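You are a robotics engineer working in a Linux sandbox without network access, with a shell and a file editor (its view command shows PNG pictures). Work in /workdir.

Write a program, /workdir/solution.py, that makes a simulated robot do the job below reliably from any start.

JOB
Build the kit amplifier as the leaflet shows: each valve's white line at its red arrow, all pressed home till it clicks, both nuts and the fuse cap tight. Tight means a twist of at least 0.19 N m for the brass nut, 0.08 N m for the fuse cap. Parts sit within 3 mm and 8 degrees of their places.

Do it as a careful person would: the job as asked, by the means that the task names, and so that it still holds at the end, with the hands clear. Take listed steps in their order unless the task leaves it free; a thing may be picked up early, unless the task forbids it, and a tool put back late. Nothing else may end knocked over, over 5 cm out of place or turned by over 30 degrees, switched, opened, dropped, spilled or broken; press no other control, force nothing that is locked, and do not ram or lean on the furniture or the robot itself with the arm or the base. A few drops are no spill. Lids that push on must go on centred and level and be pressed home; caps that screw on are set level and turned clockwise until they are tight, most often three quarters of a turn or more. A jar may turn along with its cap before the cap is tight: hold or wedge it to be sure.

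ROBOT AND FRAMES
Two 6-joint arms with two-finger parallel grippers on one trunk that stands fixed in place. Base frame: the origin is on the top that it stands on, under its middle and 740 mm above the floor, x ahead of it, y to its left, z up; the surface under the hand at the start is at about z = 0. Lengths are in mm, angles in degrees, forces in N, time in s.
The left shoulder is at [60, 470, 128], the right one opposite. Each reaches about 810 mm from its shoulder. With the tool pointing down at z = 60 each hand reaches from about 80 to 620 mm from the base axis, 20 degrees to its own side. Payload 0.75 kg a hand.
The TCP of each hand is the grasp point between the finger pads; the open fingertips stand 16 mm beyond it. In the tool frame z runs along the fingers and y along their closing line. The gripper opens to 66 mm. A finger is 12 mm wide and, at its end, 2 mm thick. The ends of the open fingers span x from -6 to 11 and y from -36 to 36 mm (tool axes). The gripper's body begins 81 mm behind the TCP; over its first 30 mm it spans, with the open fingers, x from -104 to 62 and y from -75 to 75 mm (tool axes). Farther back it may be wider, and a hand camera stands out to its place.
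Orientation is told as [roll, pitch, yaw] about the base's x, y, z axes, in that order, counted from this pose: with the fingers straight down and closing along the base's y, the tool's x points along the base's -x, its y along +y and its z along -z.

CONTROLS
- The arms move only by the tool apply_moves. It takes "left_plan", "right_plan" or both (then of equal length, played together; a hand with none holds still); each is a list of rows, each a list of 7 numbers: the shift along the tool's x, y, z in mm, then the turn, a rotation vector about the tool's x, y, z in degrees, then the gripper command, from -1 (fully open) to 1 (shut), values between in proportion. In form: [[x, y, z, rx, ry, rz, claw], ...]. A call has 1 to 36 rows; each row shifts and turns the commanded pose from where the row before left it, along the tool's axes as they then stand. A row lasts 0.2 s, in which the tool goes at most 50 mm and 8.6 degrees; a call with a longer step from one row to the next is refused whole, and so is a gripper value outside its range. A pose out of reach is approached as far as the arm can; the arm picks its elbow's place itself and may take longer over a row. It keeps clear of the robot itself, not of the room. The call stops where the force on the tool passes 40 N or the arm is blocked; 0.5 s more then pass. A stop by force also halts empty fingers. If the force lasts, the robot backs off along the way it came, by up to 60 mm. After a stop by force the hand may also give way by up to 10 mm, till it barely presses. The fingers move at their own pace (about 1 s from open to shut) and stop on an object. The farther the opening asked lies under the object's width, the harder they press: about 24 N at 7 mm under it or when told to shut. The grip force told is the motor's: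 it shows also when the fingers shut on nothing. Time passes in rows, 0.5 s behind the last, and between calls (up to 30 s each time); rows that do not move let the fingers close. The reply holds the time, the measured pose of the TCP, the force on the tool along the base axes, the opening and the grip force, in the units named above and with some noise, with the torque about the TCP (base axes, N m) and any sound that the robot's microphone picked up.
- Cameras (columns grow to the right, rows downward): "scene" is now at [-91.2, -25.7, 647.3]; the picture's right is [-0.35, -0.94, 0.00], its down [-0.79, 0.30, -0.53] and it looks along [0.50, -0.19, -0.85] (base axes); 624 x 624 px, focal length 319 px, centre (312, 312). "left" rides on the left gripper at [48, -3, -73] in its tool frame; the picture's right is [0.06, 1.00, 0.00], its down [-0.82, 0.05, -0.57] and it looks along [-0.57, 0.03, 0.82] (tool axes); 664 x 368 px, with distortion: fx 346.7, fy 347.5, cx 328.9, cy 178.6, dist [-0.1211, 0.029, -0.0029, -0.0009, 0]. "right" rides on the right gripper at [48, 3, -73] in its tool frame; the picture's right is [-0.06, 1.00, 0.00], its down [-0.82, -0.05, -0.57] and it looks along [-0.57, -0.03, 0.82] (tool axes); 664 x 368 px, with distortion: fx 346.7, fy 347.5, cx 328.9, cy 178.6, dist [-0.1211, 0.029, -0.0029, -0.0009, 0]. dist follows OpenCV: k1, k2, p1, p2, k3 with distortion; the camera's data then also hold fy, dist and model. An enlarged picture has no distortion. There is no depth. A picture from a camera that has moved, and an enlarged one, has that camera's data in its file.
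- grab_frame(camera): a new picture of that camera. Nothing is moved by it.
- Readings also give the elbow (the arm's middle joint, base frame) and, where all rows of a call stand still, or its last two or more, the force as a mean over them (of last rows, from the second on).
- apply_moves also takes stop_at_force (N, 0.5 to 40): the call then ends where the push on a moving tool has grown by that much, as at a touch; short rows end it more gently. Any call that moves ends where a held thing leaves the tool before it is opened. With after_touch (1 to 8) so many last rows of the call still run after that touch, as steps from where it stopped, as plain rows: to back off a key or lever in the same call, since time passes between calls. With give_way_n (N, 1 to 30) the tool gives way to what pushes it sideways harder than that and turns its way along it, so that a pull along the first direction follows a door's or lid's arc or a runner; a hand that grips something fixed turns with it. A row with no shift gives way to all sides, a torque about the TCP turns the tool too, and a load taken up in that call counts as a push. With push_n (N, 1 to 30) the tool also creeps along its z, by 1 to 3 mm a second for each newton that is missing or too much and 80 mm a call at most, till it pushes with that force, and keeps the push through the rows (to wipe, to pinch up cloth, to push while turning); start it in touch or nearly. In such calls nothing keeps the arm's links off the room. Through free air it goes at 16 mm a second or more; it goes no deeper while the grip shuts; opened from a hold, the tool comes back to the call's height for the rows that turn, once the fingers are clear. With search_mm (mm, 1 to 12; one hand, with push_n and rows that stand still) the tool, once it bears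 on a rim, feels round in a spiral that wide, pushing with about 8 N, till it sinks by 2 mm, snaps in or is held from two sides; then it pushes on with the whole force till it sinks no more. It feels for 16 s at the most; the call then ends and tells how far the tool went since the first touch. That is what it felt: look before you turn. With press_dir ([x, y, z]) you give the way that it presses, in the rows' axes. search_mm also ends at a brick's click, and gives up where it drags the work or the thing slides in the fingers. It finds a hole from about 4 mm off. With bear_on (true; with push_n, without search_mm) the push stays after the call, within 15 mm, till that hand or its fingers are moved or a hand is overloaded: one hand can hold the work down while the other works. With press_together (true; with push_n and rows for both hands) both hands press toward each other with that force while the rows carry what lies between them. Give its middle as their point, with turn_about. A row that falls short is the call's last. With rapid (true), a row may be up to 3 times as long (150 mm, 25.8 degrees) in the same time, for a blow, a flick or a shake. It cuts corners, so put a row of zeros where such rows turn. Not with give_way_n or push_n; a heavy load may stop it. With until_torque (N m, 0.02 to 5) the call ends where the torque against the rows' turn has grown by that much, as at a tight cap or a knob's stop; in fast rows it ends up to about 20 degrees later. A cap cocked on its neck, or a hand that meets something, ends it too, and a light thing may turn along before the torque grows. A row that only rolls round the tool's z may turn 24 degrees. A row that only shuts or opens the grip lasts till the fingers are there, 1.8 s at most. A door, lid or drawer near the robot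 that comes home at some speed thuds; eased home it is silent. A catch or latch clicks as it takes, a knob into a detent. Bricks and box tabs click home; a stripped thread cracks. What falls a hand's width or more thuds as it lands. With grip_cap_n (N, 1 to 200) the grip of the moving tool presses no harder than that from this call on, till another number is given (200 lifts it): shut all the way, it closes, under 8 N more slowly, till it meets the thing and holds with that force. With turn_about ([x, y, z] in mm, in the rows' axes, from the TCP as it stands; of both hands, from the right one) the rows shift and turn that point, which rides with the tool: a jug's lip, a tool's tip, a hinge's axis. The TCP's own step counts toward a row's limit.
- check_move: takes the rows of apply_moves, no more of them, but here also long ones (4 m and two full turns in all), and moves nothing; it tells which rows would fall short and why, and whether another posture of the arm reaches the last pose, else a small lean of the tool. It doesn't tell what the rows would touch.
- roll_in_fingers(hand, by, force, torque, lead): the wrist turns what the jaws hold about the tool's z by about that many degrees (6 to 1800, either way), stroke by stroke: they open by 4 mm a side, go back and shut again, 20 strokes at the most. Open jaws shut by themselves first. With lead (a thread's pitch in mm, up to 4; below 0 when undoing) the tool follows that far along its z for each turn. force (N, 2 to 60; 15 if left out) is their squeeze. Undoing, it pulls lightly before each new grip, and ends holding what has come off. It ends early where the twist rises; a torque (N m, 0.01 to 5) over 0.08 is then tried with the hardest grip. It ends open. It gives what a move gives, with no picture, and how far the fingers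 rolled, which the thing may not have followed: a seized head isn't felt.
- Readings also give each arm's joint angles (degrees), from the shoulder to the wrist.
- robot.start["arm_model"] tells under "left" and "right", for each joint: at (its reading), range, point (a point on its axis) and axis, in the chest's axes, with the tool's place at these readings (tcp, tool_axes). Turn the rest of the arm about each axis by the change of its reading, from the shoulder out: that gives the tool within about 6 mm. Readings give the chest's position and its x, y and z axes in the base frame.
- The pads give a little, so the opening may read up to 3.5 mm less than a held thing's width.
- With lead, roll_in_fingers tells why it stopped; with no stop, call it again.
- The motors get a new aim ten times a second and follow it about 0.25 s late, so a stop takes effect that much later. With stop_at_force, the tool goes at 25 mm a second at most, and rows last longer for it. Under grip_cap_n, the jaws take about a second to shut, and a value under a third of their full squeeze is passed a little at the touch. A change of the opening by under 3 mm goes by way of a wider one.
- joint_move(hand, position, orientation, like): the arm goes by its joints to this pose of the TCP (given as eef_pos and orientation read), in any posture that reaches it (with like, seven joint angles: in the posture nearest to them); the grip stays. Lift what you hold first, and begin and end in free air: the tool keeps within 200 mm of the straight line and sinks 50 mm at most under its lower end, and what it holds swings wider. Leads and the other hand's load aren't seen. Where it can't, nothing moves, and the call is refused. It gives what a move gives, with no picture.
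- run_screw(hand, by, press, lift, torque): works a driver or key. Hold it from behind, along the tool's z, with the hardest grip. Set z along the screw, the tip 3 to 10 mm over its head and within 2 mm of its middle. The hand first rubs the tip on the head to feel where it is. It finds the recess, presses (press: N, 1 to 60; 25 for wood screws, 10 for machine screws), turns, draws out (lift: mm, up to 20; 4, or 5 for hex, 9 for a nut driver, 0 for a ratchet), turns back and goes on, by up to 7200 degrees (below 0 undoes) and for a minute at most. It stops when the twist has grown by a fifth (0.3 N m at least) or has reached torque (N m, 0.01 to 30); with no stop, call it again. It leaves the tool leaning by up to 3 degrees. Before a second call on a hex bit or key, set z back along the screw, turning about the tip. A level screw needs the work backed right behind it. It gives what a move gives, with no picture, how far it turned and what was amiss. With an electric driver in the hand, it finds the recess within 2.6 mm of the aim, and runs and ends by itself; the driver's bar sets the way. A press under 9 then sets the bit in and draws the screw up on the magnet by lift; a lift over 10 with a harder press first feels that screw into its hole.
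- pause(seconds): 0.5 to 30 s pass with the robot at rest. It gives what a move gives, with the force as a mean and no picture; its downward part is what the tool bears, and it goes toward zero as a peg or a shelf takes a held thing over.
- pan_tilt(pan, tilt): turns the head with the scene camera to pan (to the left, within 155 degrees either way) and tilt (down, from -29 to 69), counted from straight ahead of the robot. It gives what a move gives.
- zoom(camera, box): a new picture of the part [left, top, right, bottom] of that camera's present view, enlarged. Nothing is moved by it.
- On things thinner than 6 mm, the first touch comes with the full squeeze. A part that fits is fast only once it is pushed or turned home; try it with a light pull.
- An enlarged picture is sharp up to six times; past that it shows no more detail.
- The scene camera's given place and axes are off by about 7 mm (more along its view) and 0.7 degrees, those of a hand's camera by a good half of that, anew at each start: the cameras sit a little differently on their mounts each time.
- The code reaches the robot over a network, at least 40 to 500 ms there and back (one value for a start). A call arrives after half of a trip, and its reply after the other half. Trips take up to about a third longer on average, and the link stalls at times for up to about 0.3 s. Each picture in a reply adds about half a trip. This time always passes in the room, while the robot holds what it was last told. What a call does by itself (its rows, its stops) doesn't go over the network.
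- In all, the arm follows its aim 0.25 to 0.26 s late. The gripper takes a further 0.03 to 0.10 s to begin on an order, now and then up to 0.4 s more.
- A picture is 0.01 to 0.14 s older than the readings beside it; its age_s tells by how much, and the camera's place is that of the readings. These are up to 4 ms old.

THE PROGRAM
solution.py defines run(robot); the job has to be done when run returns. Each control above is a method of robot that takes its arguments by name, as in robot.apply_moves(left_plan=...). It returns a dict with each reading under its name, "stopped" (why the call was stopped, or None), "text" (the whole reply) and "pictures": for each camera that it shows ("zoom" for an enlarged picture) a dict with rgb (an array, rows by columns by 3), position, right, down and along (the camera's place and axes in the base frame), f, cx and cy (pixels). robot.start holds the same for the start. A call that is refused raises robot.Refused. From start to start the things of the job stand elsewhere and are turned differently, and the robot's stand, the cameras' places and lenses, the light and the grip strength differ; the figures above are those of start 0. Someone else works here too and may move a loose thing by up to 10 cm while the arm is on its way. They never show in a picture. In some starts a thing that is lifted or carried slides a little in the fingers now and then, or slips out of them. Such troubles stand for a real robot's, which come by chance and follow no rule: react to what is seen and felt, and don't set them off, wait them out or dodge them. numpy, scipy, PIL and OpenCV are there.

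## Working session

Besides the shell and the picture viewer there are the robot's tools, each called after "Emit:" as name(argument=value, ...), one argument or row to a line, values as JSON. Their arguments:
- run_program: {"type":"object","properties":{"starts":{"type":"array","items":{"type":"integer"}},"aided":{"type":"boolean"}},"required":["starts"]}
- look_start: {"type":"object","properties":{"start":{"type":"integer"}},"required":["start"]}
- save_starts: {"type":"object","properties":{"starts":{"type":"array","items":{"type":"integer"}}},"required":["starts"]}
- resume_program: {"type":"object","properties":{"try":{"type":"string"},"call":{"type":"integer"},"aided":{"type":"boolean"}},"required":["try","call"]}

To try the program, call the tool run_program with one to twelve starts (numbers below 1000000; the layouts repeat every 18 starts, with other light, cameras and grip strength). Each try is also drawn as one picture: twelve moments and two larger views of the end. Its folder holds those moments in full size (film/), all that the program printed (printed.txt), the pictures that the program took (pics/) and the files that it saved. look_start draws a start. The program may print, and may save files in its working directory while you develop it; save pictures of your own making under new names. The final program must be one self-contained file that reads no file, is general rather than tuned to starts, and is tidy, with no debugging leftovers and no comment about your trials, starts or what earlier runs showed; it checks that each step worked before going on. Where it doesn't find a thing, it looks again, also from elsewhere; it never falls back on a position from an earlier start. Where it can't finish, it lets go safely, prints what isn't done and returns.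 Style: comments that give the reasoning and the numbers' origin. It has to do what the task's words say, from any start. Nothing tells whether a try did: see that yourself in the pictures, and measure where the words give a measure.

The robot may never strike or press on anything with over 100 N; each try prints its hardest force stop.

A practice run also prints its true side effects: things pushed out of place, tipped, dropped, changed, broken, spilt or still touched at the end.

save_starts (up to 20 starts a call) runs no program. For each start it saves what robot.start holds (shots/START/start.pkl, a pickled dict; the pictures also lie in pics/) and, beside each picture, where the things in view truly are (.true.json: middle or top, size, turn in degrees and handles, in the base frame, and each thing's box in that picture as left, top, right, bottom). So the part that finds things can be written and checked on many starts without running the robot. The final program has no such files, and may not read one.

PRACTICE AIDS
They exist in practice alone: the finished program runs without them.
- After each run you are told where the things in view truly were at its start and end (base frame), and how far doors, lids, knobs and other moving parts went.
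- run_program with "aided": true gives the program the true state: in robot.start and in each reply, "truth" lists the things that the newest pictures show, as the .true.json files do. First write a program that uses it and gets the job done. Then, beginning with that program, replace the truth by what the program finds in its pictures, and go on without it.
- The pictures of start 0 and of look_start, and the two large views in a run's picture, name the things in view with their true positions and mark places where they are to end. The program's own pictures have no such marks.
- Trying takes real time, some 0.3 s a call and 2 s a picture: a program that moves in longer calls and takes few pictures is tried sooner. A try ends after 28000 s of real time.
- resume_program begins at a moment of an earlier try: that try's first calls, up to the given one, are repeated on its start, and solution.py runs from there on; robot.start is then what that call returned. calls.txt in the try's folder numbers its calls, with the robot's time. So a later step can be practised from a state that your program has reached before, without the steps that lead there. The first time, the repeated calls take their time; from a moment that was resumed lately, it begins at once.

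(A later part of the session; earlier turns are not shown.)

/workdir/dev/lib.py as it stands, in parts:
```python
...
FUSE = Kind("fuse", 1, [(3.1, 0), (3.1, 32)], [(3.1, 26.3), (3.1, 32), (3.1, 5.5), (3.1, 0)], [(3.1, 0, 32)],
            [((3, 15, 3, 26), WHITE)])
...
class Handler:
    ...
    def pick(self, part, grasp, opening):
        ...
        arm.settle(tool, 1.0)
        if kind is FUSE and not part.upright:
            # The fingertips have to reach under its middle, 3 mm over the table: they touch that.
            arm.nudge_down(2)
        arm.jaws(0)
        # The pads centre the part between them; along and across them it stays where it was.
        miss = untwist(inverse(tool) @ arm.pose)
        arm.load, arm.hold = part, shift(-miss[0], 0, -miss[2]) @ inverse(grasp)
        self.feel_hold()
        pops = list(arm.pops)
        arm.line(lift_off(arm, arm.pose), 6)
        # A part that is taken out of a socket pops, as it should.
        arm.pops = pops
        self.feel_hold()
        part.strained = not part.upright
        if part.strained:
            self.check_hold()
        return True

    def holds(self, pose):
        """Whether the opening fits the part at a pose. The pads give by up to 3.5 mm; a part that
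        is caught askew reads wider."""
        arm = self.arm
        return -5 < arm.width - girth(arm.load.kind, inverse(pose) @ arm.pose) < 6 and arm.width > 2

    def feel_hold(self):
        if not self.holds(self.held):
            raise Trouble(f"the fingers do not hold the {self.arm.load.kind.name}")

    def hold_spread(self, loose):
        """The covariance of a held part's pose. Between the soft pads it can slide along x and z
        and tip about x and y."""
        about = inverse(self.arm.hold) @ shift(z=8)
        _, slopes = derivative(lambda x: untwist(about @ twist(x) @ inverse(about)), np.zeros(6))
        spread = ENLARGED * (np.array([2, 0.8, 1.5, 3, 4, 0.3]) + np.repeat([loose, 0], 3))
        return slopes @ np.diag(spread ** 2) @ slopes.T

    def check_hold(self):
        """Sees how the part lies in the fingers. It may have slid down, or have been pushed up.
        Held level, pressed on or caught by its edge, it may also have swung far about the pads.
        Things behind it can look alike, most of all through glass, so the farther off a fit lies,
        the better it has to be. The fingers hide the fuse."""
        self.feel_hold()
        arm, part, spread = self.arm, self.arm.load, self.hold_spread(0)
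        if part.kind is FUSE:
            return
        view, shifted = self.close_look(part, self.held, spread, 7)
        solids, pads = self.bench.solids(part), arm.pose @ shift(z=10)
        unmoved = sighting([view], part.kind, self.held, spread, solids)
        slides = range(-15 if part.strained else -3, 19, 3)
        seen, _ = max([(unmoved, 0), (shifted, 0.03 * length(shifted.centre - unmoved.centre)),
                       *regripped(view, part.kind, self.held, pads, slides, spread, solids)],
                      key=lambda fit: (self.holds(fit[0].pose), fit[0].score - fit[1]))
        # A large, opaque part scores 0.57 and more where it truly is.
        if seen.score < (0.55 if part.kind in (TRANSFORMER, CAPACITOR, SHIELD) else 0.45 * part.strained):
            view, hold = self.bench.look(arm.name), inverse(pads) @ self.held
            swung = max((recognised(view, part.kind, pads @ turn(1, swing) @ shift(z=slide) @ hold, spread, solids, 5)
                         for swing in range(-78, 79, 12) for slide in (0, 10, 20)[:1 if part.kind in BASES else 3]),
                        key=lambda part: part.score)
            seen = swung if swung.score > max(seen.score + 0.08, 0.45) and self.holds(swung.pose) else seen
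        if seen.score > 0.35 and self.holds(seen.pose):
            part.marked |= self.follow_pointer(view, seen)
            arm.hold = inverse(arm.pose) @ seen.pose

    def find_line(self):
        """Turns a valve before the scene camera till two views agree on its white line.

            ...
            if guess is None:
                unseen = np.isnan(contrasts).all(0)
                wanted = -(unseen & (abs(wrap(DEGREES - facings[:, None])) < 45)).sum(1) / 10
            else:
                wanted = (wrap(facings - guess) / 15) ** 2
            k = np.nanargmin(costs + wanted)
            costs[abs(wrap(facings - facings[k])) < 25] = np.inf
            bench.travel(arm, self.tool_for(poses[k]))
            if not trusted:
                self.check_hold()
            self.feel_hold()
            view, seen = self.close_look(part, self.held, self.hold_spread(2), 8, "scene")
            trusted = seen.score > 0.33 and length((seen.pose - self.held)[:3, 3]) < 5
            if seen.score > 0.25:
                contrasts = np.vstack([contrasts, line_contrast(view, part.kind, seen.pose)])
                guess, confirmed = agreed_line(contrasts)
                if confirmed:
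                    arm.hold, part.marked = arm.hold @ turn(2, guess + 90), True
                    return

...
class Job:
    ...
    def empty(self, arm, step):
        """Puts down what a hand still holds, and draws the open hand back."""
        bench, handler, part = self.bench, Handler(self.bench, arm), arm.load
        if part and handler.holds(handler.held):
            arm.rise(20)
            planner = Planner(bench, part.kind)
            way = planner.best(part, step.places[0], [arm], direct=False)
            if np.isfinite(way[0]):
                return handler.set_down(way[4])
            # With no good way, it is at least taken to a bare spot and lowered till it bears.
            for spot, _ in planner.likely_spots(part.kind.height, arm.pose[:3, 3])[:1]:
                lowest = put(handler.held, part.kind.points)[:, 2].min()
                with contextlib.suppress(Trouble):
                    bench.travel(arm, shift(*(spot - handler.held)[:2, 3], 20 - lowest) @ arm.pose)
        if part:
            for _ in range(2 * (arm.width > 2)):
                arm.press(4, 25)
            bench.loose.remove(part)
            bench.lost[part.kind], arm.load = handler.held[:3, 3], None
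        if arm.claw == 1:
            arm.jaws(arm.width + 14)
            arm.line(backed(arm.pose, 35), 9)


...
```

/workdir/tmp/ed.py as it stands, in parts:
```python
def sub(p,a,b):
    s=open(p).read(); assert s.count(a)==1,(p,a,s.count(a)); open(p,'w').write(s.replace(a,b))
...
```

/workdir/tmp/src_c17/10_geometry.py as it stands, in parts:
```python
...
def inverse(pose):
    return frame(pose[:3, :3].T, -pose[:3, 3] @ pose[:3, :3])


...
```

```bash
cd /workdir && for s in 1028 1029; do echo == $s; grep -n -B12 -A14 "left the tool" runs/035_start$s/log.txt | cut -c1-200 | head -60; done; echo; grep -n -B14 -A10 "do not hold" runs/035_start1028/log.txt | cut -c1-200
```

```text
== 1028
25- 131.3 #61    chassis left sup 0.90 hits 415 [ 0.1  0.4  0.4 -0.   0.   0.1]  () 
26- 131.3 #62    look confirm 0.80 moved(tool) [ 0.3  0.5 -1.3] turn 0.1 w 66.1 true-mine [-0.6  0.  -1.3] yaw -62 tilt 0 z [50.0, 94.0]
27- 131.3 #62    mounted true-mine [0. 0. 0.] yaw -62 tilt 0 z [50.0, 94.0] likeness 0.73
28- 131.3 #62 PICK transformer left at [111.9 208.9  22. ] lean 0 tilt 0 open 66.0 score 0.91
29- 137.3 #64    look locate 0.86 moved(tool) [ 2.5 -0.1 -0.1] turn 0.0 w 66.1 true-mine [-1.  -1.7 -0. ] yaw 153 tilt 0 z [0.0, 44.0]
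30- 146.8 #69 SET DOWN [135.  55.   0.]
31- 154.8 #71    look check_hold 0.72 moved(tool) [ 0.2  0.1 -0.1] turn 0.1 w 55.8 true-mine [ 0.3 -0.7 -0.1] yaw 154 tilt 0 z [13.0, 57.0]
32- 154.8 #71    hold [ 0.2  0.1 -0.1  0.   0.1  0. ] true-mine [ 0.3 -0.7 -0.1] yaw 154 tilt 0 z [13.0, 57.0]
33- 161.4 #74      dip(3) 0.4 miss [ 1.2 -0.4]  F [-1.1, 2.9, -2.5] [0.14, -0.01, 0.02] w 55.8 
34- 165.2 #76 PICK transformer right at [136.5  54.   22. ] lean 0 tilt 0 open 66.0 score 0.91
35- 177.4 #79    look locate 0.80 moved(tool) [ 1.5 -0.6 -0.1] turn 0.0 w 66.0 true-mine [0.5 0.8 0. ] yaw 154 tilt 0 z [0.0, 44.0]
36- 189.0 #85 MOUNT transformer [113.  58.]
37: 192.1 #86       [apply_moves] heard: thud | stopped in row 11 (right hand): the held thing left the tool
38: 192.1 #86 TROUBLE stopped in row 11 (right hand): the held thing left the tool; the commanded pose is now the measured one ['follow', 'travel', 'mount', 'deliver', 'advance']
39- 192.1 #86 RECOVER
40- 197.4 #89 SURVEY
41- 202.5 #92    chassis scene sup 0.87 hits 534 [ 0.  -0.2 -0.2 -0.  -0.  -0. ]  () 
42- 202.5 #100    missing [] racks 3 leaflets 2 fallen ['rectifier valve', 'small valve'] min score 0.56
43- 202.5 #100 PICK transformer right at [145.3   8.6  22. ] lean 0 tilt 0 open 66.0 score 0.88
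44- 219.1 #102    look locate 0.80 moved(tool) [ 0.3 -0.9 -0.1] turn 0.0 w 65.5 true-mine [ 0.3  1.2 -0. ] yaw -65 tilt 0 z [0.0, 44.0]
45- 235.0 #111 MOUNT transformer [113.  58.]
46- 240.8 #113    look check_hold 0.81 moved(tool) [0.2 0.4 0.1] turn 0.8 w 54.5 true-mine [-1.1  1.  -1. ] yaw -65 tilt 0 z [114.0, 158.0]
47- 240.8 #113    hold [ 0.2  0.4  0.1 -0.5 -0.6 -0. ] true-mine [-1.1  1.  -1. ] yaw -65 tilt 0 z [114.0, 158.0]
48- 240.8 #114    chassis right sup 0.80 hits 157 [-0.7  0.3  0.  -0.1  0.   0.1]  (False,) False
49- 248.0 #117      dip(3) -6.0 miss [-0.5  0.3] [-1.2  1.  52.   0.9  0.6 -0.3] F [-1.0, -1.3, -6.3] [-0.04, 0.07, -0.01] w 54.5 
50- 252.2 #118      lower -2 [-1.2  0.1  0.9  0.3  0.2 -0.3] F [-0.1, 0.5, 1.8] [-0.3, 0.22, -0.05] w 54.3 
51- 254.3 #119      press 6  [-1.3 -0.   0.8  0.2  0.2 -0.3] F [1.02, 1.14, 4.44] [-0.35, 0.33, 0.02] w 54.2 unsynced
52- 254.3 #119    inserted True ['thud'] tool lean 1
== 1029
20- 101.1 #52    chassis left sup 0.89 hits 207 [ 0.3 -0.6 -0.6  0.   0.  -0. ]  (False,) False
21- 111.7 #58      dip(6) 0.1 miss [ 0.1 -0.5] [-0.4  0.2 58.1  0.1  0.2 -0.4] F [-0.1, -0.2, -1.6] [0.13, 0.08, -0.01] w 53.9 
22- 113.5 #59      nudge 4.5 [-0.6 -0.1 50.  -1.   0.1 -0.4] F [0.5, 0.2, -3.6] [0.03, 0.1, -0.05] w 53.9 
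23- 117.5 #60      lower -2 [-0.9 -0.5  1.2  0.   0.1 -0.3] F [0.3, -0.5, -0.9] [0.17, 0.15, -0.13] w 53.9 
24- 119.5 #61      press 6  [-0.8 -0.4  1.2  0.2  0.1 -0.3] F [1.16, -1.01, 5.01] [0.38, 0.32, -0.04] w 53.9 unsynced
25- 119.5 #61    inserted True [] tool lean 1
26- 123.9 #65    chassis left sup 0.89 hits 405 [-0.2 -0.9 -0.6  0.1 -0.  -0. ]  () 
27- 123.9 #66    look confirm 0.78 moved(tool) [ 0.3  0.6 -1.1] turn 0.6 w 65.9 true-mine [ 0.3 -0.  -1.2] yaw 139 tilt 0 z [50.0, 94.0]
28- 123.9 #66    mounted true-mine [ 1. -0.  0.] yaw 139 tilt 0 z [50.0, 94.0] likeness 0.75
29- 123.9 #66 PICK transformer left at [ 60.2 167.6  22. ] lean 0 tilt 0 open 66.0 score 0.87
30- 131.3 #68    look locate 0.79 moved(tool) [ 0.3 -0.6  0. ] turn 0.0 w 65.9 true-mine [-0.1  0.8 -0.2] yaw -34 tilt 0 z [0.0, 44.0]
31- 142.8 #75 SET DOWN [135. -35.   0.]
32: 145.3 #76       [apply_moves] stopped in row 7 (left hand): the held thing left the tool
33: 145.3 #76 TROUBLE stopped in row 7 (left hand): the held thing left the tool; the commanded pose is now the measured one ['follow', 'travel', 'approach', 'set_down', 'deliver']
34- 145.3 #76 RECOVER
35- 149.4 #79 SURVEY
36- 153.4 #82    chassis scene sup 0.89 hits 543 [ 0.1  0.4  0.   0.  -0.  -0. ]  () 
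37- 153.4 #90    missing [] racks 3 leaflets 2 fallen ['small valve'] min score 0.55
38- 153.4 #90 PICK transformer left at [ 61.  170.1  22. ] lean 0 tilt 0 open 66.0 score 0.88
39- 169.0 #92    look locate 0.72 moved(tool) [-1.6  2.7 -0.1] turn 0.0 w 65.9 true-mine [ 1.1  3.8 -0.3] yaw -20 tilt 0 z [0.0, 44.0]
40- 184.4 #102 SET DOWN [135. -35.   0.]
41- 190.5 #104    look check_hold 0.71 moved(tool) [-0.2  0.  -1. ] turn 0.4 w 52.0 true-mine [ 0.4  2.7 -1. ] yaw -22 tilt 1 z [11.0, 56.0]
42- 190.5 #104    hold [-0.2  0.  -1.  -0.1 -0.4 -0. ] true-mine [ 0.4  2.7 -1. ] yaw -22 tilt 1 z [11.0, 56.0]
43- 194.9 #106      dip(2) 1.1 miss [0.4 0.4]  F [-0.7, 0.1, -2.1] [0.08, -0.1, 0.05] w 51.8 
44- 198.2 #108 PICK transformer right at [135.9 -35.1  22. ] lean 0 tilt 0 open 66.0 score 0.88
45- 212.5 #111    look locate -0.27 moved(tool) [ 7.6 -6.3 -0. ] turn 0.0 w 66.1 true-mine [-44.2 -65.5  -0.2] yaw -15 tilt 0 z [0.0, 44.0]
46- 212.5 #112 TROUBLE the transformer is not where it was seen ['locate', 'pick', 'deliver', 'advance', 'noisy']
47- 212.5 #112 RECOVER

149- 945.4 #507    look locate 0.59 moved(tool) [0.  0.6 0.2] turn 0.1 w 50.3 true-mine [-0.9  0.7  1.2] yaw -95 tilt 82 z [1.0, 65.0]
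150- 956.4 #514    look check_hold 0.54 moved(tool) [-0.7 -1.6 -0.1] turn 0.2 w 32.5 true-mine [-1.1  0.6  0.5] yaw -94 tilt 83 z [27.0, 89.0]
151- 956.4 #514    hold [-0.7 -1.6 -0.1 -0.  -0.2  0. ] true-mine [-1.1  0.6  0.5] yaw -94 tilt 83 z [27.0, 89.0]
152- 956.4 #514    line False
153- 956.4 #514 SET DOWN [ 360.8 -540.5   18.3]
154- 964.6 #516    look check_hold 0.55 moved(tool) [5.9 1.9 0.4] turn 0.1 w 31.4 true-mine [-0.2 -0.4  0.1] yaw 1 tilt 91 z [6.0, 60.0]
155- 964.6 #516    hold [ 3.5  0.8  6.3  0.  -6.   0. ] true-mine [3.1 1.6 6.8] yaw 33 tilt 91 z [6.0, 60.0]
156- 970.0 #518      dip(2) -2.6 miss [0.9 1.2]  F [-2.2, -0.4, -0.3] [-0.03, 0.03, 0.0] w 31.4 
157- 973.7 #520 PICK rectifier valve right at [ 404.3 -513.9   18.3] lean 90 tilt 45 open 54.0 score 0.59
158- 977.5 #522    look locate 0.43 moved(tool) [ 2.1  9.3 -4. ] turn 0.1 w 54.2 true-mine [-1.5 -1.7 -0. ] yaw -0 tilt 87 z [-6.0, 41.0]
159- 977.5 #523 PICK rectifier valve right at [ 417.3 -517.1   20.9] lean 81 tilt 45 open 54.0 score 0.59
160- 982.5 #525    look locate 0.52 moved(tool) [-0.   0.   0.1] turn 0.3 w 54.2 true-mine [-6.  -4.4 -2.8] yaw -91 tilt 87 z [-6.0, 41.0]
161- 993.4 #532    look check_hold 0.53 moved(tool) [ 1.5  0.9 -1.1] turn 0.3 w 34.6 true-mine [-7.2 -4.6 -3.3] yaw -90 tilt 87 z [18.0, 66.0]
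162- 993.4 #532    hold [0.3 0.1 0.1 0.2 0.3 0. ] true-mine [-5.4 -4.5 -3. ] yaw -91 tilt 87 z [18.0, 66.0]
163: 999.4 #533 TROUBLE the fingers do not hold the rectifier valve ['feel_hold', 'check_hold', 'find_line', 'deliver', 'advance']
164- 999.4 #533 RECOVER
165-1005.5 #534      press 4   F [-0.08, 0.56, 2.62] [-0.07, 0.08, 0.03] w 29.3 unsynced
166-1011.4 #535      press 4   F [-0.26, 0.91, 2.63] [-0.07, 0.09, 0.05] w 29.3 unsynced
167-1016.0 #538 SURVEY
168-1021.4 #541    chassis scene sup 0.86 hits 456 [-0.2 -0.1 -0.2  0.  -0.   0. ]  () 
169-1021.4 #549    missing [] racks 3 leaflets 2 fallen ['small valve'] min score 0.56
170-1021.4 #549 PICK rectifier valve right at [ 259.7 -230.9   51. ] lean 0 tilt 12 open 44.0 score 0.74
171-1034.9 #551    look locate 0.71 moved(tool) [ 0.4 -0.1 -0.1] turn 0.0 w 43.2 true-mine [0.9 1.2 0. ] yaw -29 tilt 0 z [0.0, 102.0]
172-1049.6 #560    look check_hold 0.64 moved(tool) [-0.7 -0.   0.2] turn 0.9 w 27.3 true-mine [ 0.2 -0.5  0.3] yaw -29 tilt 0 z [189.0, 291.0]
173-1049.6 #560    hold [ 0.  -0.   0.1 -0.  -0.9  0. ] true-mine [ 0.2 -0.5  0.3] yaw -29 tilt 0 z [189.0, 291.0]
```

```bash
cd /workdir/tmp && cat > e172.py <<'EOF'
from ed import *
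sub(H,'''        self.feel_hold()
        arm, part, spread = self.arm, self.arm.load, self.hold_spread(0)
        if part.kind is FUSE:
            return
''','''        arm, part, spread = self.arm, self.arm.load, self.hold_spread(0)
        if part.kind is FUSE or arm.width < 2:
            return self.feel_hold()
''')
sub(H,'''            arm.hold = inverse(arm.pose) @ seen.pose

    def find_line''','''            arm.hold = inverse(arm.pose) @ seen.pose
        self.feel_hold()

    def find_line''')
sub(H,'''            if not trusted:
                self.check_hold()
            self.feel_hold()
''','''            if not trusted or not self.holds(self.held):
                self.check_hold()
''')
sub(J,'''            for _ in range(2 * (arm.width > 2)):
''','''            # A push goes 80 mm at most, and parts are carried up to 200 mm high.
            for _ in range(3 * (arm.width > 2)):
''')
EOF
python3 e172.py && cd .. && cat src/10_geometry.py src/20_edges.py src/30_chassis.py src/37_furniture.py
```

```text
"""Builds the kit amplifier in the order of its leaflet."""
import contextlib
import copy
import functools
import itertools

import cv2
import numpy as np
from scipy.spatial.transform import Rotation

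cv2.setNumThreads(1)

# Lengths are in mm and angles in degrees. A pose is a 4 x 4 matrix; a twist is a shift and a
# rotation vector, six numbers in all.

EX, _, EZ = np.eye(3)


class Trouble(Exception):
    """A step did not work; the caller tries again or gives the part up."""


def frame(axes=None, at=(0, 0, 0)):
    pose = np.eye(4)
    pose[:3, 3] = at
    if axes is not None:
        pose[:3, :3] = axes
    return pose


def shift(x=0, y=0, z=0):
    return frame(at=(x, y, z))


def turn(axis, degrees):
    """A turn about the x, y or z axis (0, 1, 2)."""
    i, j = (axis + 1) % 3, (axis + 2) % 3
    pose = np.eye(4)
    pose[i, i] = pose[j, j] = np.cos(np.radians(degrees))
    pose[j, i] = np.sin(np.radians(degrees))
    pose[i, j] = -pose[j, i]
    return pose


def twist(x):
    return frame(cv2.Rodrigues(np.radians(np.asarray(x[3:], float)))[0], x[:3])


def untwist(pose):
    return np.r_[pose[:3, 3], Rotation.from_matrix(pose[:3, :3]).as_rotvec(degrees=True)]


def inverse(pose):
    return frame(pose[:3, :3].T, -pose[:3, 3] @ pose[:3, :3])


def put(pose, points):
    return np.asarray(points, float) @ pose[:3, :3].T + pose[:3, 3]


def between(a, b, share):
    return a @ twist(share * untwist(inverse(a) @ b))


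def length(v):
    return np.sqrt(np.einsum("...i,...i", v, v))


def unit(v):
    return v / (length(v)[..., None] + 1e-12)


def heading(v):
    return np.degrees(np.arctan2(v[1], v[0]))


def wrap(degrees):
    return (degrees + 180) % 360 - 180


def angle(a, b):
    return np.degrees(np.arctan2(length(np.cross(a, b)), a @ b))


def lean(pose):
    """How far the z axis of a pose is off the vertical."""
    return angle(pose[:3, 2], EZ)


def derivative(function, x, step=0.01):
    at = function(x)
    return at, np.array([(function(x + d) - at) / step for d in step * np.eye(len(x))]).T


def lifted(pose, height):
    return shift(z=height) @ pose


class Solid:
    """A box (half its length and width) or a drum (its radius) on the xy plane of a pose."""

    def __init__(self, pose, height, radius=0.0, half=(0, 0)):
        self.centred = pose @ shift(z=height / 2)
        self.back = inverse(self.centred)
        self.half, self.radius = np.array([*half, height / 2]), radius
        extent = abs(pose[:3, :3]) @ self.half + radius * length(pose[:3, :2])
        middle = put(pose, height / 2 * EZ)
        self.low, self.high = middle - extent, middle + extent

    def corners(self):
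        rim = arc(0, 0, 0, 1, 24)[:, :3] * self.radius + np.sign(arc(0, 0, 0, 1, 24)[:, :3]) * self.half
        return put(self.centred, np.vstack([rim - self.half * EZ, rim + self.half * EZ]))

    def gap(self, points):
        """How far points lie outside; below zero within."""
        out = abs(put(self.back, points)) - self.half
        side = length(np.maximum(out[:, :2], 0)) + np.minimum(out[:, :2].max(1), 0) - self.radius
        out = np.stack([side, out[:, 2]], 1)
        return length(np.maximum(out, 0)) + np.minimum(out.max(1), 0)

    def hides(self, points, eye):
        start = put(self.back, points)
        way = put(self.back, eye) - start + 1e-9
        size = self.half + (self.radius, self.radius, 0)
        ends = (-size - start) / way, (size - start) / way
        enters = np.maximum(np.minimum(*ends).max(1), 0)
        leaves = np.minimum(np.maximum(*ends).min(1), 1)
        if not self.radius:
            return enters < leaves
        nearest = -(start * way)[:, :2].sum(1) / (way[:, :2] ** 2).sum(1)
        nearest = start + np.clip(nearest, enters, leaves)[:, None] * way
        return (enters < leaves) & (length(nearest[:, :2]) < self.radius)


def unhidden(rows, eye, solids):
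    """The rows whose first three numbers are a point that no solid hides."""
    for solid in solids:
        rows = rows[~solid.hides(rows[:, :3], eye)]
    return rows


# ---------------------------------------------------------------------------------------------
# Pictures, and fitting the edges of a known shape to them
# ---------------------------------------------------------------------------------------------

def stated_pose(picture):
    u, _, v = np.linalg.svd(np.array([picture["right"], picture["down"], picture["along"]]).T)
    return frame(u @ v, picture["position"])


class View:
    """A picture with the best known pose of its camera."""

    def __init__(self, picture, camera):
        self.camera = camera
        self.rgb = picture["rgb"]
        self.stated = self.pose = stated_pose(picture)
        self.focal = np.array([picture["f"], picture.get("fy", picture["f"])])
        self.centre = np.array([picture["cx"], picture["cy"]])
        self.lens = picture.get("dist")
        self.size = np.array(self.rgb.shape[1::-1])
        # The square root evens out contrast between sunlit and shaded places; the blur takes
        # the grain and the sharpening halos out.
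        self.tone = cv2.GaussianBlur(np.sqrt(self.rgb.astype(np.float32) + 8) * 16, (0, 0), 0.8)
        self.covered = np.zeros(self.rgb.shape[:2], np.uint8)
        xx, xy, yy = np.zeros((3, *self.covered.shape), np.float32)
        for channel in np.moveaxis(self.tone, 2, 0):
            dx, dy = (cv2.Sobel(channel, -1, *order, scale=1 / 8) for order in ((1, 0), (0, 1)))
            xx += dx * dx
            xy += dx * dy
            yy += dy * dy
        self.slopes = np.sqrt(xx + yy)
        # The edges' doubled direction as a vector: 1 long on a clear edge, 0 on plain ground.
        # Grain gives a squared slope of about 2; an edge of 6 counts half.
        self.field = np.dstack([xx - yy, 2 * xy])
        self.field /= (xx + yy + 6)[..., None]

    @property
    def eye(self):
        return self.pose[:3, 3]

    def project(self, points):
        seen = put(inverse(self.pose), points)
        # Points far outside the picture are held back, as the lens formula folds over there.
        xy = np.clip(seen[..., :2] / np.maximum(seen[..., 2:], 1.0), -2, 2)
        if self.lens is not None:
            k1, k2, p1, p2, _ = self.lens
            x, y = xy[..., 0], xy[..., 1]
            r2 = x * x + y * y
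            gain = 1 + k1 * r2 + k2 * r2 * r2
            xy = np.stack([x * gain + 2 * p1 * x * y + p2 * (r2 + 2 * x * x),
                           y * gain + p1 * (r2 + 2 * y * y) + 2 * p2 * x * y], -1)
        return xy * self.focal + self.centre

    def rays(self, pixels):
        xy = (np.asarray(pixels, float) - self.centre) / self.focal
        if self.lens is not None:
            xy = cv2.undistortPoints(xy.reshape(-1, 1, 2), np.eye(3), np.array(self.lens)
                                     ).reshape(xy.shape)
        return unit(np.concatenate([xy, np.ones_like(xy[..., :1])], -1)) @ self.pose[:3, :3].T

    def on_level(self, pixels, z):
        rays = self.rays(pixels)
        return self.eye + rays * (z - self.eye[2]) / np.minimum(rays[..., 2:], -0.05)

    def scale(self, point):
        """Pixels to the millimetre at a point."""
        return self.focal[0] / max((point - self.eye) @ self.pose[:3, 2], 1.0)

    def shows(self, pixels, border=3):
        inside = ((pixels > border) & (pixels < self.size - 1 - border)).all(-1)
        at = np.clip(pixels, 0, self.size - 1).astype(int)
        return inside & (self.covered[at[..., 1], at[..., 0]] == 0)

    def cover(self, points):
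        """Marks what a convex thing with these corners hides."""
        ahead = put(inverse(self.pose), points)[:, 2] > 5
        if ahead.sum() > 2:
            hull = cv2.convexHull(self.project(points[ahead]).round().astype(np.int32))
            cv2.fillConvexPoly(self.covered, hull, 1)

    def without(self, solids):
        """The same view with what these solids fill left out."""
        view = copy.copy(self)
        view.covered = self.covered.copy()
        for solid in solids:
            view.cover(solid.corners())
        return view

    def sample(self, pixels, image=None):
        at = np.atleast_2d(pixels).astype(np.float32)
        at = at if at.ndim == 3 else at[:, None]
        values = cv2.remap(self.tone if image is None else image, at[..., 0], at[..., 1],
                           cv2.INTER_LINEAR, borderMode=cv2.BORDER_REPLICATE)
        return values.reshape(pixels.shape[:-1] + (-1,))


# An outline is an array with a row for each sample of an edge: its place and the edge's way.

def arc(x, y, z, radius, count, start=0, end=360):
    a = np.radians(start + (np.arange(count) + 0.5) / count * (end - start))
    c, s = np.cos(a), np.sin(a)
    return np.stack([x + radius * c, y + radius * s, z + 0 * c, -s, c, 0 * c], 1)


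def stroke(a, b, count):
    a, b = np.array(a, float), np.array(b, float)
    share = (np.arange(count)[:, None] + 0.5) / count
    return np.hstack([a + share * (b - a), np.tile(unit(b - a), (count, 1))])


def moved(pose, outline):
    return np.hstack([put(pose, outline[:, :3]), outline[:, 3:] @ pose[:3, :3].T])


def in_picture(view, outline):
    """Pixels and edge normals of an outline that is given in the base frame."""
    pixels = view.project(outline[:, :3])
    along = unit(view.project(outline[:, :3] + 0.1 * outline[:, 3:]) - pixels)
    return pixels, np.stack([-along[:, 1], along[:, 0]], 1)


def nearest_edges(view, pixels, normals, reach):
    """Offset along each normal to the most likely edge within reach, and that edge's weight."""
    steps = np.arange(-reach - 1, reach + 1.01, 0.5)
    lines = pixels[:, None] + steps[:, None] * normals[:, None]
    side = normals[:, None, ::-1] * (1.2, -1.2)
    profile = (view.sample(lines + side) + view.sample(lines - side)) / 2
    slope = length(profile[:, 2:] - profile[:, :-2])
    steps, middle = steps[2:-2], slope[:, 1:-1]
    peak = (middle >= slope[:, 2:]) & (middle > slope[:, :-2])
    # A strong edge counts no more than a clear one (slope 15), so that nearness decides.
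    merit = peak * np.minimum(middle, 15) * np.exp(-0.5 * (steps / (0.6 * reach)) ** 2)
    row, best = np.arange(len(pixels)), merit.argmax(1)
    a, b, c = slope[row, best], slope[row, best + 1], slope[row, best + 2]
    offset = steps[best] + np.clip(0.25 * (a - c) / np.minimum(a - 2 * b + c, -1e-6), -0.5, 0.5)
    return offset, np.clip((b - 2) / 8, 0, 1) * (merit.max(1) > 0)


class Fit:
    """A shape's pose fitted to the edges in some views.

    outline(view, pose) gives the edges that the view should show, in the shape's own frame.
    spread is how far the pose may lie from the guess: six deviations along the shape's axes,
    or their covariance. reaches are the search widths in pixels, one for each round.
    """

    def __init__(self, views, outline, guess, spread, reaches=(5, 4, 3, 2, 2), start=None):
        spread = np.asarray(spread, float)
        prior = np.diag(spread ** -2) if spread.ndim == 1 else np.linalg.inv(spread)
        self.pose = guess if start is None else start
        for reach in reaches:
            rows = np.vstack([self.measure(v, outline(v, self.pose), reach) for v in views])
            slopes, offsets, weights = rows[:, :6], rows[:, 6], rows[:, 7]
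            drift, step = untwist(inverse(guess) @ self.pose), np.zeros(6)
            for _ in range(4):
                miss = offsets - slopes @ step
                robust = weights / (1 + (miss / (0.3 * reach)) ** 2) ** 2
                # Neighbouring samples share their errors: each counts as good to 1 pixel only.
                self.information = slopes.T @ (robust[:, None] * slopes)
                step = np.linalg.solve(self.information + prior,
                                       slopes.T @ (robust * offsets) - prior @ drift)
            self.pose = self.pose @ twist(step)
        self.covariance = np.linalg.inv(self.information + prior)
        self.count = len(rows)
        self.hits = (weights * (abs(miss) < 0.9)).sum()
        self.support = self.hits / max(self.count, 1)

    def measure(self, view, outline, reach):
        placed = moved(self.pose, outline)
        pixels, normals = in_picture(view, placed)
        keep = view.shows(pixels)
        if not keep.any():
            return np.zeros((0, 8))
        offsets, weights = nearest_edges(view, pixels[keep], normals[keep], reach)
        slopes = np.stack([((view.project(placed[keep, :3] + 0.1 * axis) - pixels[keep])
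                            * normals[keep]).sum(1) / 0.1 for axis in self.pose[:3, :3].T], 1)
        turning = np.radians(np.cross(outline[keep, :3], slopes))
        return np.column_stack([slopes, turning, offsets, weights])


def doubled(normals):
    x, y = normals.T
    return np.stack([x * x - y * y, 2 * x * y], 1).astype(np.float32)


class EdgeMap:
    """A view's edges, shrunk and blurred, for sliding outlines over them.

    An outline scores +1 on clear edges of its own direction and -1 on edges across it, so that
    a tangle of other edges gives no more than plain ground does.
    """

    MARGIN = 120

    def __init__(self, view, shrink, blur=0.6):
        self.view, self.shrink = view, shrink
        field = cv2.GaussianBlur(view.field * (view.covered == 0)[..., None], (0, 0), blur * shrink)
        scaling = np.array([[1 / shrink, 0, self.MARGIN], [0, 1 / shrink, self.MARGIN]])
        field = cv2.warpAffine(field, scaling, (view.size / shrink).astype(int) + 2 * self.MARGIN)
        # Wood grain has a direction all over, which must not pass for an edge.
        field -= cv2.GaussianBlur(field, (0, 0), 4)
        self.field = np.ascontiguousarray(field.transpose(2, 0, 1))

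    def busy(self, point, half):
        """Whether there are clear edges of all directions round a point: more than lines give."""
        scale = self.view.scale(point) / self.shrink
        x, y = self.view.project(point) / self.shrink + self.MARGIN
        x0, x1, y0, y1 = np.maximum([x, x, y, y] + half * scale * np.array([-1, 1, -1, 1]), 0).astype(int)
        slanted = self.field[1, y0:y1, x0:x1]
        return min((slanted > 0.3).sum(), (slanted < -0.3).sum()) > 3 * scale

    def best(self, outline, reach):
        """The best mean score of an outline (base frame) within reach pixels, and its shift."""
        pixels, normals = in_picture(self.view, outline)
        n = min(int(reach / self.shrink) + 1, self.MARGIN // 2)
        side, count = 2 * n + 1, len(pixels)
        windows = np.lib.stride_tricks.sliding_window_view(self.field, (side, side), (1, 2))
        x, y = np.clip(np.round(pixels / self.shrink).astype(int) + self.MARGIN - n,
                       0, np.array(windows.shape[2:0:-1]) - 1).T
        scores = doubled(normals).ravel() @ windows[[0, 1], y[:, None], x[:, None]].reshape(-1, side ** 2)
        row, column = divmod(scores.argmax(), side)
        return scores.max() / max(count, 1), np.array([column - n, row - n]) * self.shrink


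def agreement(view, outline):
    """The score of each sample of an outline (base frame) that the view shows, with a play of
    0.6 mm to either side for what the shapes leave out."""
    pixels, normals = in_picture(view, outline)
    keep = view.shows(pixels)
    if not keep.any():
        return np.zeros(0)
    play = max(0.6 * view.scale(outline[:, :3].mean(0)), 0.7)
    lines = pixels[keep, None] + np.array([-play, 0, play])[:, None] * normals[keep, None]
    scores = (view.sample(lines, view.field) * doubled(normals[keep])[:, None]).sum(2)
    return (scores.max(1) + scores.mean(1)) / 2


# ---------------------------------------------------------------------------------------------
# The chassis. Its frame lies on the table under its middle, x along it, y toward the back row.
# All sizes of the kit were measured in camera pictures taken from several sides.
# ---------------------------------------------------------------------------------------------

PLATE = 50.0
STUDS = [(-113, 58), (113, 58)]
CAPACITOR_SOCKETS = [(-53, 62), (53, 62)]
RECTIFIER_SOCKET = (0, 56)
POWER_SOCKETS = [(-100, -12), (100, -12)]
SMALL_SOCKETS = [(-35, -8), (35, -8)]
SHAFTS = [(-30, -66), (30, -66)]
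LAMP, FUSE_HOLDER = (-115, -68), (115, -68)

# Sockets: place, outer radius, height, radius of the hole, distance of the red arrow's tip.
SOCKETS = ([(at, 14.75, 8.7, 8.4, None) for at in CAPACITOR_SOCKETS]
           + [(at, 17.9, 10.7, 9.5, 21.1) for at in POWER_SOCKETS + [RECTIFIER_SOCKET]]
           + [(at, 11.4, 7.7, 6.0, 14.5) for at in SMALL_SOCKETS])


def flat_marks():
    """Edges of the chassis that look the same from every side."""
    edges = [arc(*LAMP, 51.5, 9.5, 16), arc(*LAMP, 61, 4.6, 12),
             arc(*FUSE_HOLDER, 68, 6.5, 12), arc(*FUSE_HOLDER, 68, 3.7, 8)]
    edges += [stroke((x + s * 5.2, y - 2.5, 52), (x + s * 5.2, y + 2.5, 52), 3)
              for x, y in SHAFTS for s in (-1, 1)]
    for (x, y), radius, height, hole, arrow in SOCKETS:
        edges.append(arc(x, y, PLATE + height, radius, int(2 * radius)))
        edges.append(arc(x, y, PLATE + height, hole, 14, *((-30, 210) if arrow else (0, 360))))
        if arrow:
            tip, left, right = [(x + dx, y - arrow - dy, PLATE)
                                for dx, dy in ((0, 0), (-3.26, 5.3), (3.26, 5.3))]
            edges += [stroke(tip, left, 3), stroke(left, right, 3), stroke(right, tip, 3)]
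    for side in (-1, 1):
        edges += [arc(side * 142.8, y, PLATE + 0.5, 2.1, 6) for y in (-88.4, 14.9, 88.4)]
        edges += [stroke((side * 149.8, -90, PLATE), (side * 149.8, 90, PLATE), 16),
                  stroke((-145, side * 94.6, PLATE), (145, side * 94.6, PLATE), 24)]
    return np.vstack(edges)


FLAT_MARKS = flat_marks()


def chassis_outline(eye):
    """The bare chassis's edges as seen from a point in its own frame."""
    edges = [FLAT_MARKS]
    for at, radius in [s[:2] for s in SOCKETS] + [(FUSE_HOLDER, 10.3)]:
        facing = heading(eye[:2] - at)
        edges.append(arc(*at, PLATE, radius, 10, facing - 60, facing + 60))
    for at in STUDS:
        across = 2.93 * unit(np.cross(eye - (*at, 0), EZ))
        edges += [stroke((*at, PLATE + 5) + s * across, (*at, 90) + s * across, 8) for s in (-1, 1)]
    return np.vstack(edges)


def chassis_candidates(view):
    """Rough poses of the chassis, the likeliest first, by matching a sketch of its top."""
    step = 2.5
    x, y = np.meshgrid(np.arange(-100, 650, step), np.arange(-560, 460, step))
    pixels = view.project(np.stack([x, y, 0 * x + PLATE + 8], -1))
    top = view.sample(pixels, cv2.GaussianBlur(view.tone, (0, 0), 0.4 * step * view.scale(300 * EX)))
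    # The blue channel sets the grey plate off against the wood; fine detail counts most.
    top = top[..., 2] - 0.7 * cv2.GaussianBlur(top[..., 2], (0, 0), 6)
    side = 2 * int(185 / step) + 1
    sketch = np.zeros((side, side), np.float32)

    def spot(at):
        return tuple(int(round(16 * (v / step + side // 2))) for v in at)

    cv2.rectangle(sketch, spot((-150, -95)), spot((150, 95)), 0.5, -1, shift=4)
    for at, radius, _, hole, arrow in SOCKETS:
        shade = 0.0 if not arrow else 0.35 if at == RECTIFIER_SOCKET else 1.0
        cv2.circle(sketch, spot(at), int(16 * radius / step), shade, -1, shift=4)
        cv2.circle(sketch, spot(at), int(16 * hole / step), -0.2, -1, shift=4)
    cv2.circle(sketch, spot(FUSE_HOLDER), int(16 * 10 / step), -0.2, -1, shift=4)
    sketch = cv2.GaussianBlur(sketch, (0, 0), 0.8)
    sketch -= 0.7 * cv2.GaussianBlur(sketch, (0, 0), 6)
    found = []
    for yaw in range(0, 360, 3):
        turned = cv2.warpAffine(sketch, cv2.getRotationMatrix2D((side // 2,) * 2, -yaw, 1),
                                (side, side))
        _, score, _, (i, j) = cv2.minMaxLoc(cv2.matchTemplate(top, turned, cv2.TM_CCORR))
        middle = j + side // 2, i + side // 2
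        found.append((score, shift(x[middle], y[middle]) @ turn(2, yaw)))
    return [pose for _, pose in sorted(found, key=lambda entry: -entry[0])[:4]]


# ---------------------------------------------------------------------------------------------
# What else stands on the table
# ---------------------------------------------------------------------------------------------

def rectangle(x0, x1, y0, y1, z, spacing):
    marks = [(x0, y0, z), (x1, y0, z), (x1, y1, z), (x0, y1, z), (x0, y0, z)]
    return np.vstack([stroke(a, b, int(length(np.subtract(a, b)) / spacing))
                      for a, b in zip(marks, marks[1:])])


class Rack:
    """A wooden block with a row of holes: (y, radius, the height of a part's foot in it, kinds)."""

    HEIGHT = 16.0

    def __init__(self, half, holes):
        self.half, self.holes, self.middle = half, holes, self.HEIGHT * EZ
        self.edges = np.vstack([rectangle(-20, 20, -half, half, self.HEIGHT, 4)]
                               + [arc(0, y, self.HEIGHT, r, int(2 * r)) for y, r, _, _ in holes])

    def outline(self, eye):
        return self.edges

    def painted(self, eye):
        return [(stroke((x, -self.half, self.HEIGHT), (x, self.half, self.HEIGHT), 20)[:, :3], WOOD)
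                for x in (-17, 17)]

    def solid(self, pose):
        return Solid(pose, self.HEIGHT, half=(20, self.half))


class Leaflet:
    """An A3 board with three printed rows that leans back by 30 degrees from its lower edge."""

    BOARD = shift(z=4) @ turn(1, 30)
    middle = put(BOARD, 100 * EZ)
    edges = moved(BOARD @ turn(1, -90), np.vstack(
        [rectangle(0, 298, -210, 210, 0, 6), rectangle(8, 266, -202, 202, 0, 12)]
        + [stroke((x, -200, 0), (x, 200, 0), 25) for x in (92, 179)]))

    def outline(self, eye):
        return self.edges

    def painted(self, eye):
        margins = [((0, y, 10), (0, y, 290)) for y in (-206, 206)] + [((0, -200, 4), (0, -50, 4)),
                   ((0, 50, 4), (0, 200, 4)), ((0, -200, 285), (0, -120, 285))]
        return [(put(self.BOARD, stroke(*ends, 20)[:, :3]), WHITE) for ends in margins]

    def solid(self, pose):
        return Solid(pose @ self.BOARD @ shift(x=4), 300, half=(5, 211))


RACKS = [Rack(90, [(y, 14, 6, (RECTIFIER, POWER_VALVE)) for y in (-66, 0, 66)]),
         Rack(90, [(-66, 4, 4, (FUSE,))] + [(y, 9.4, 9, (SMALL_VALVE,)) for y in (0, 66)]),
         Rack(57, [(y, 9, 8, (CAPACITOR,)) for y in (-33, 33)])]
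LEAFLET = Leaflet()
```

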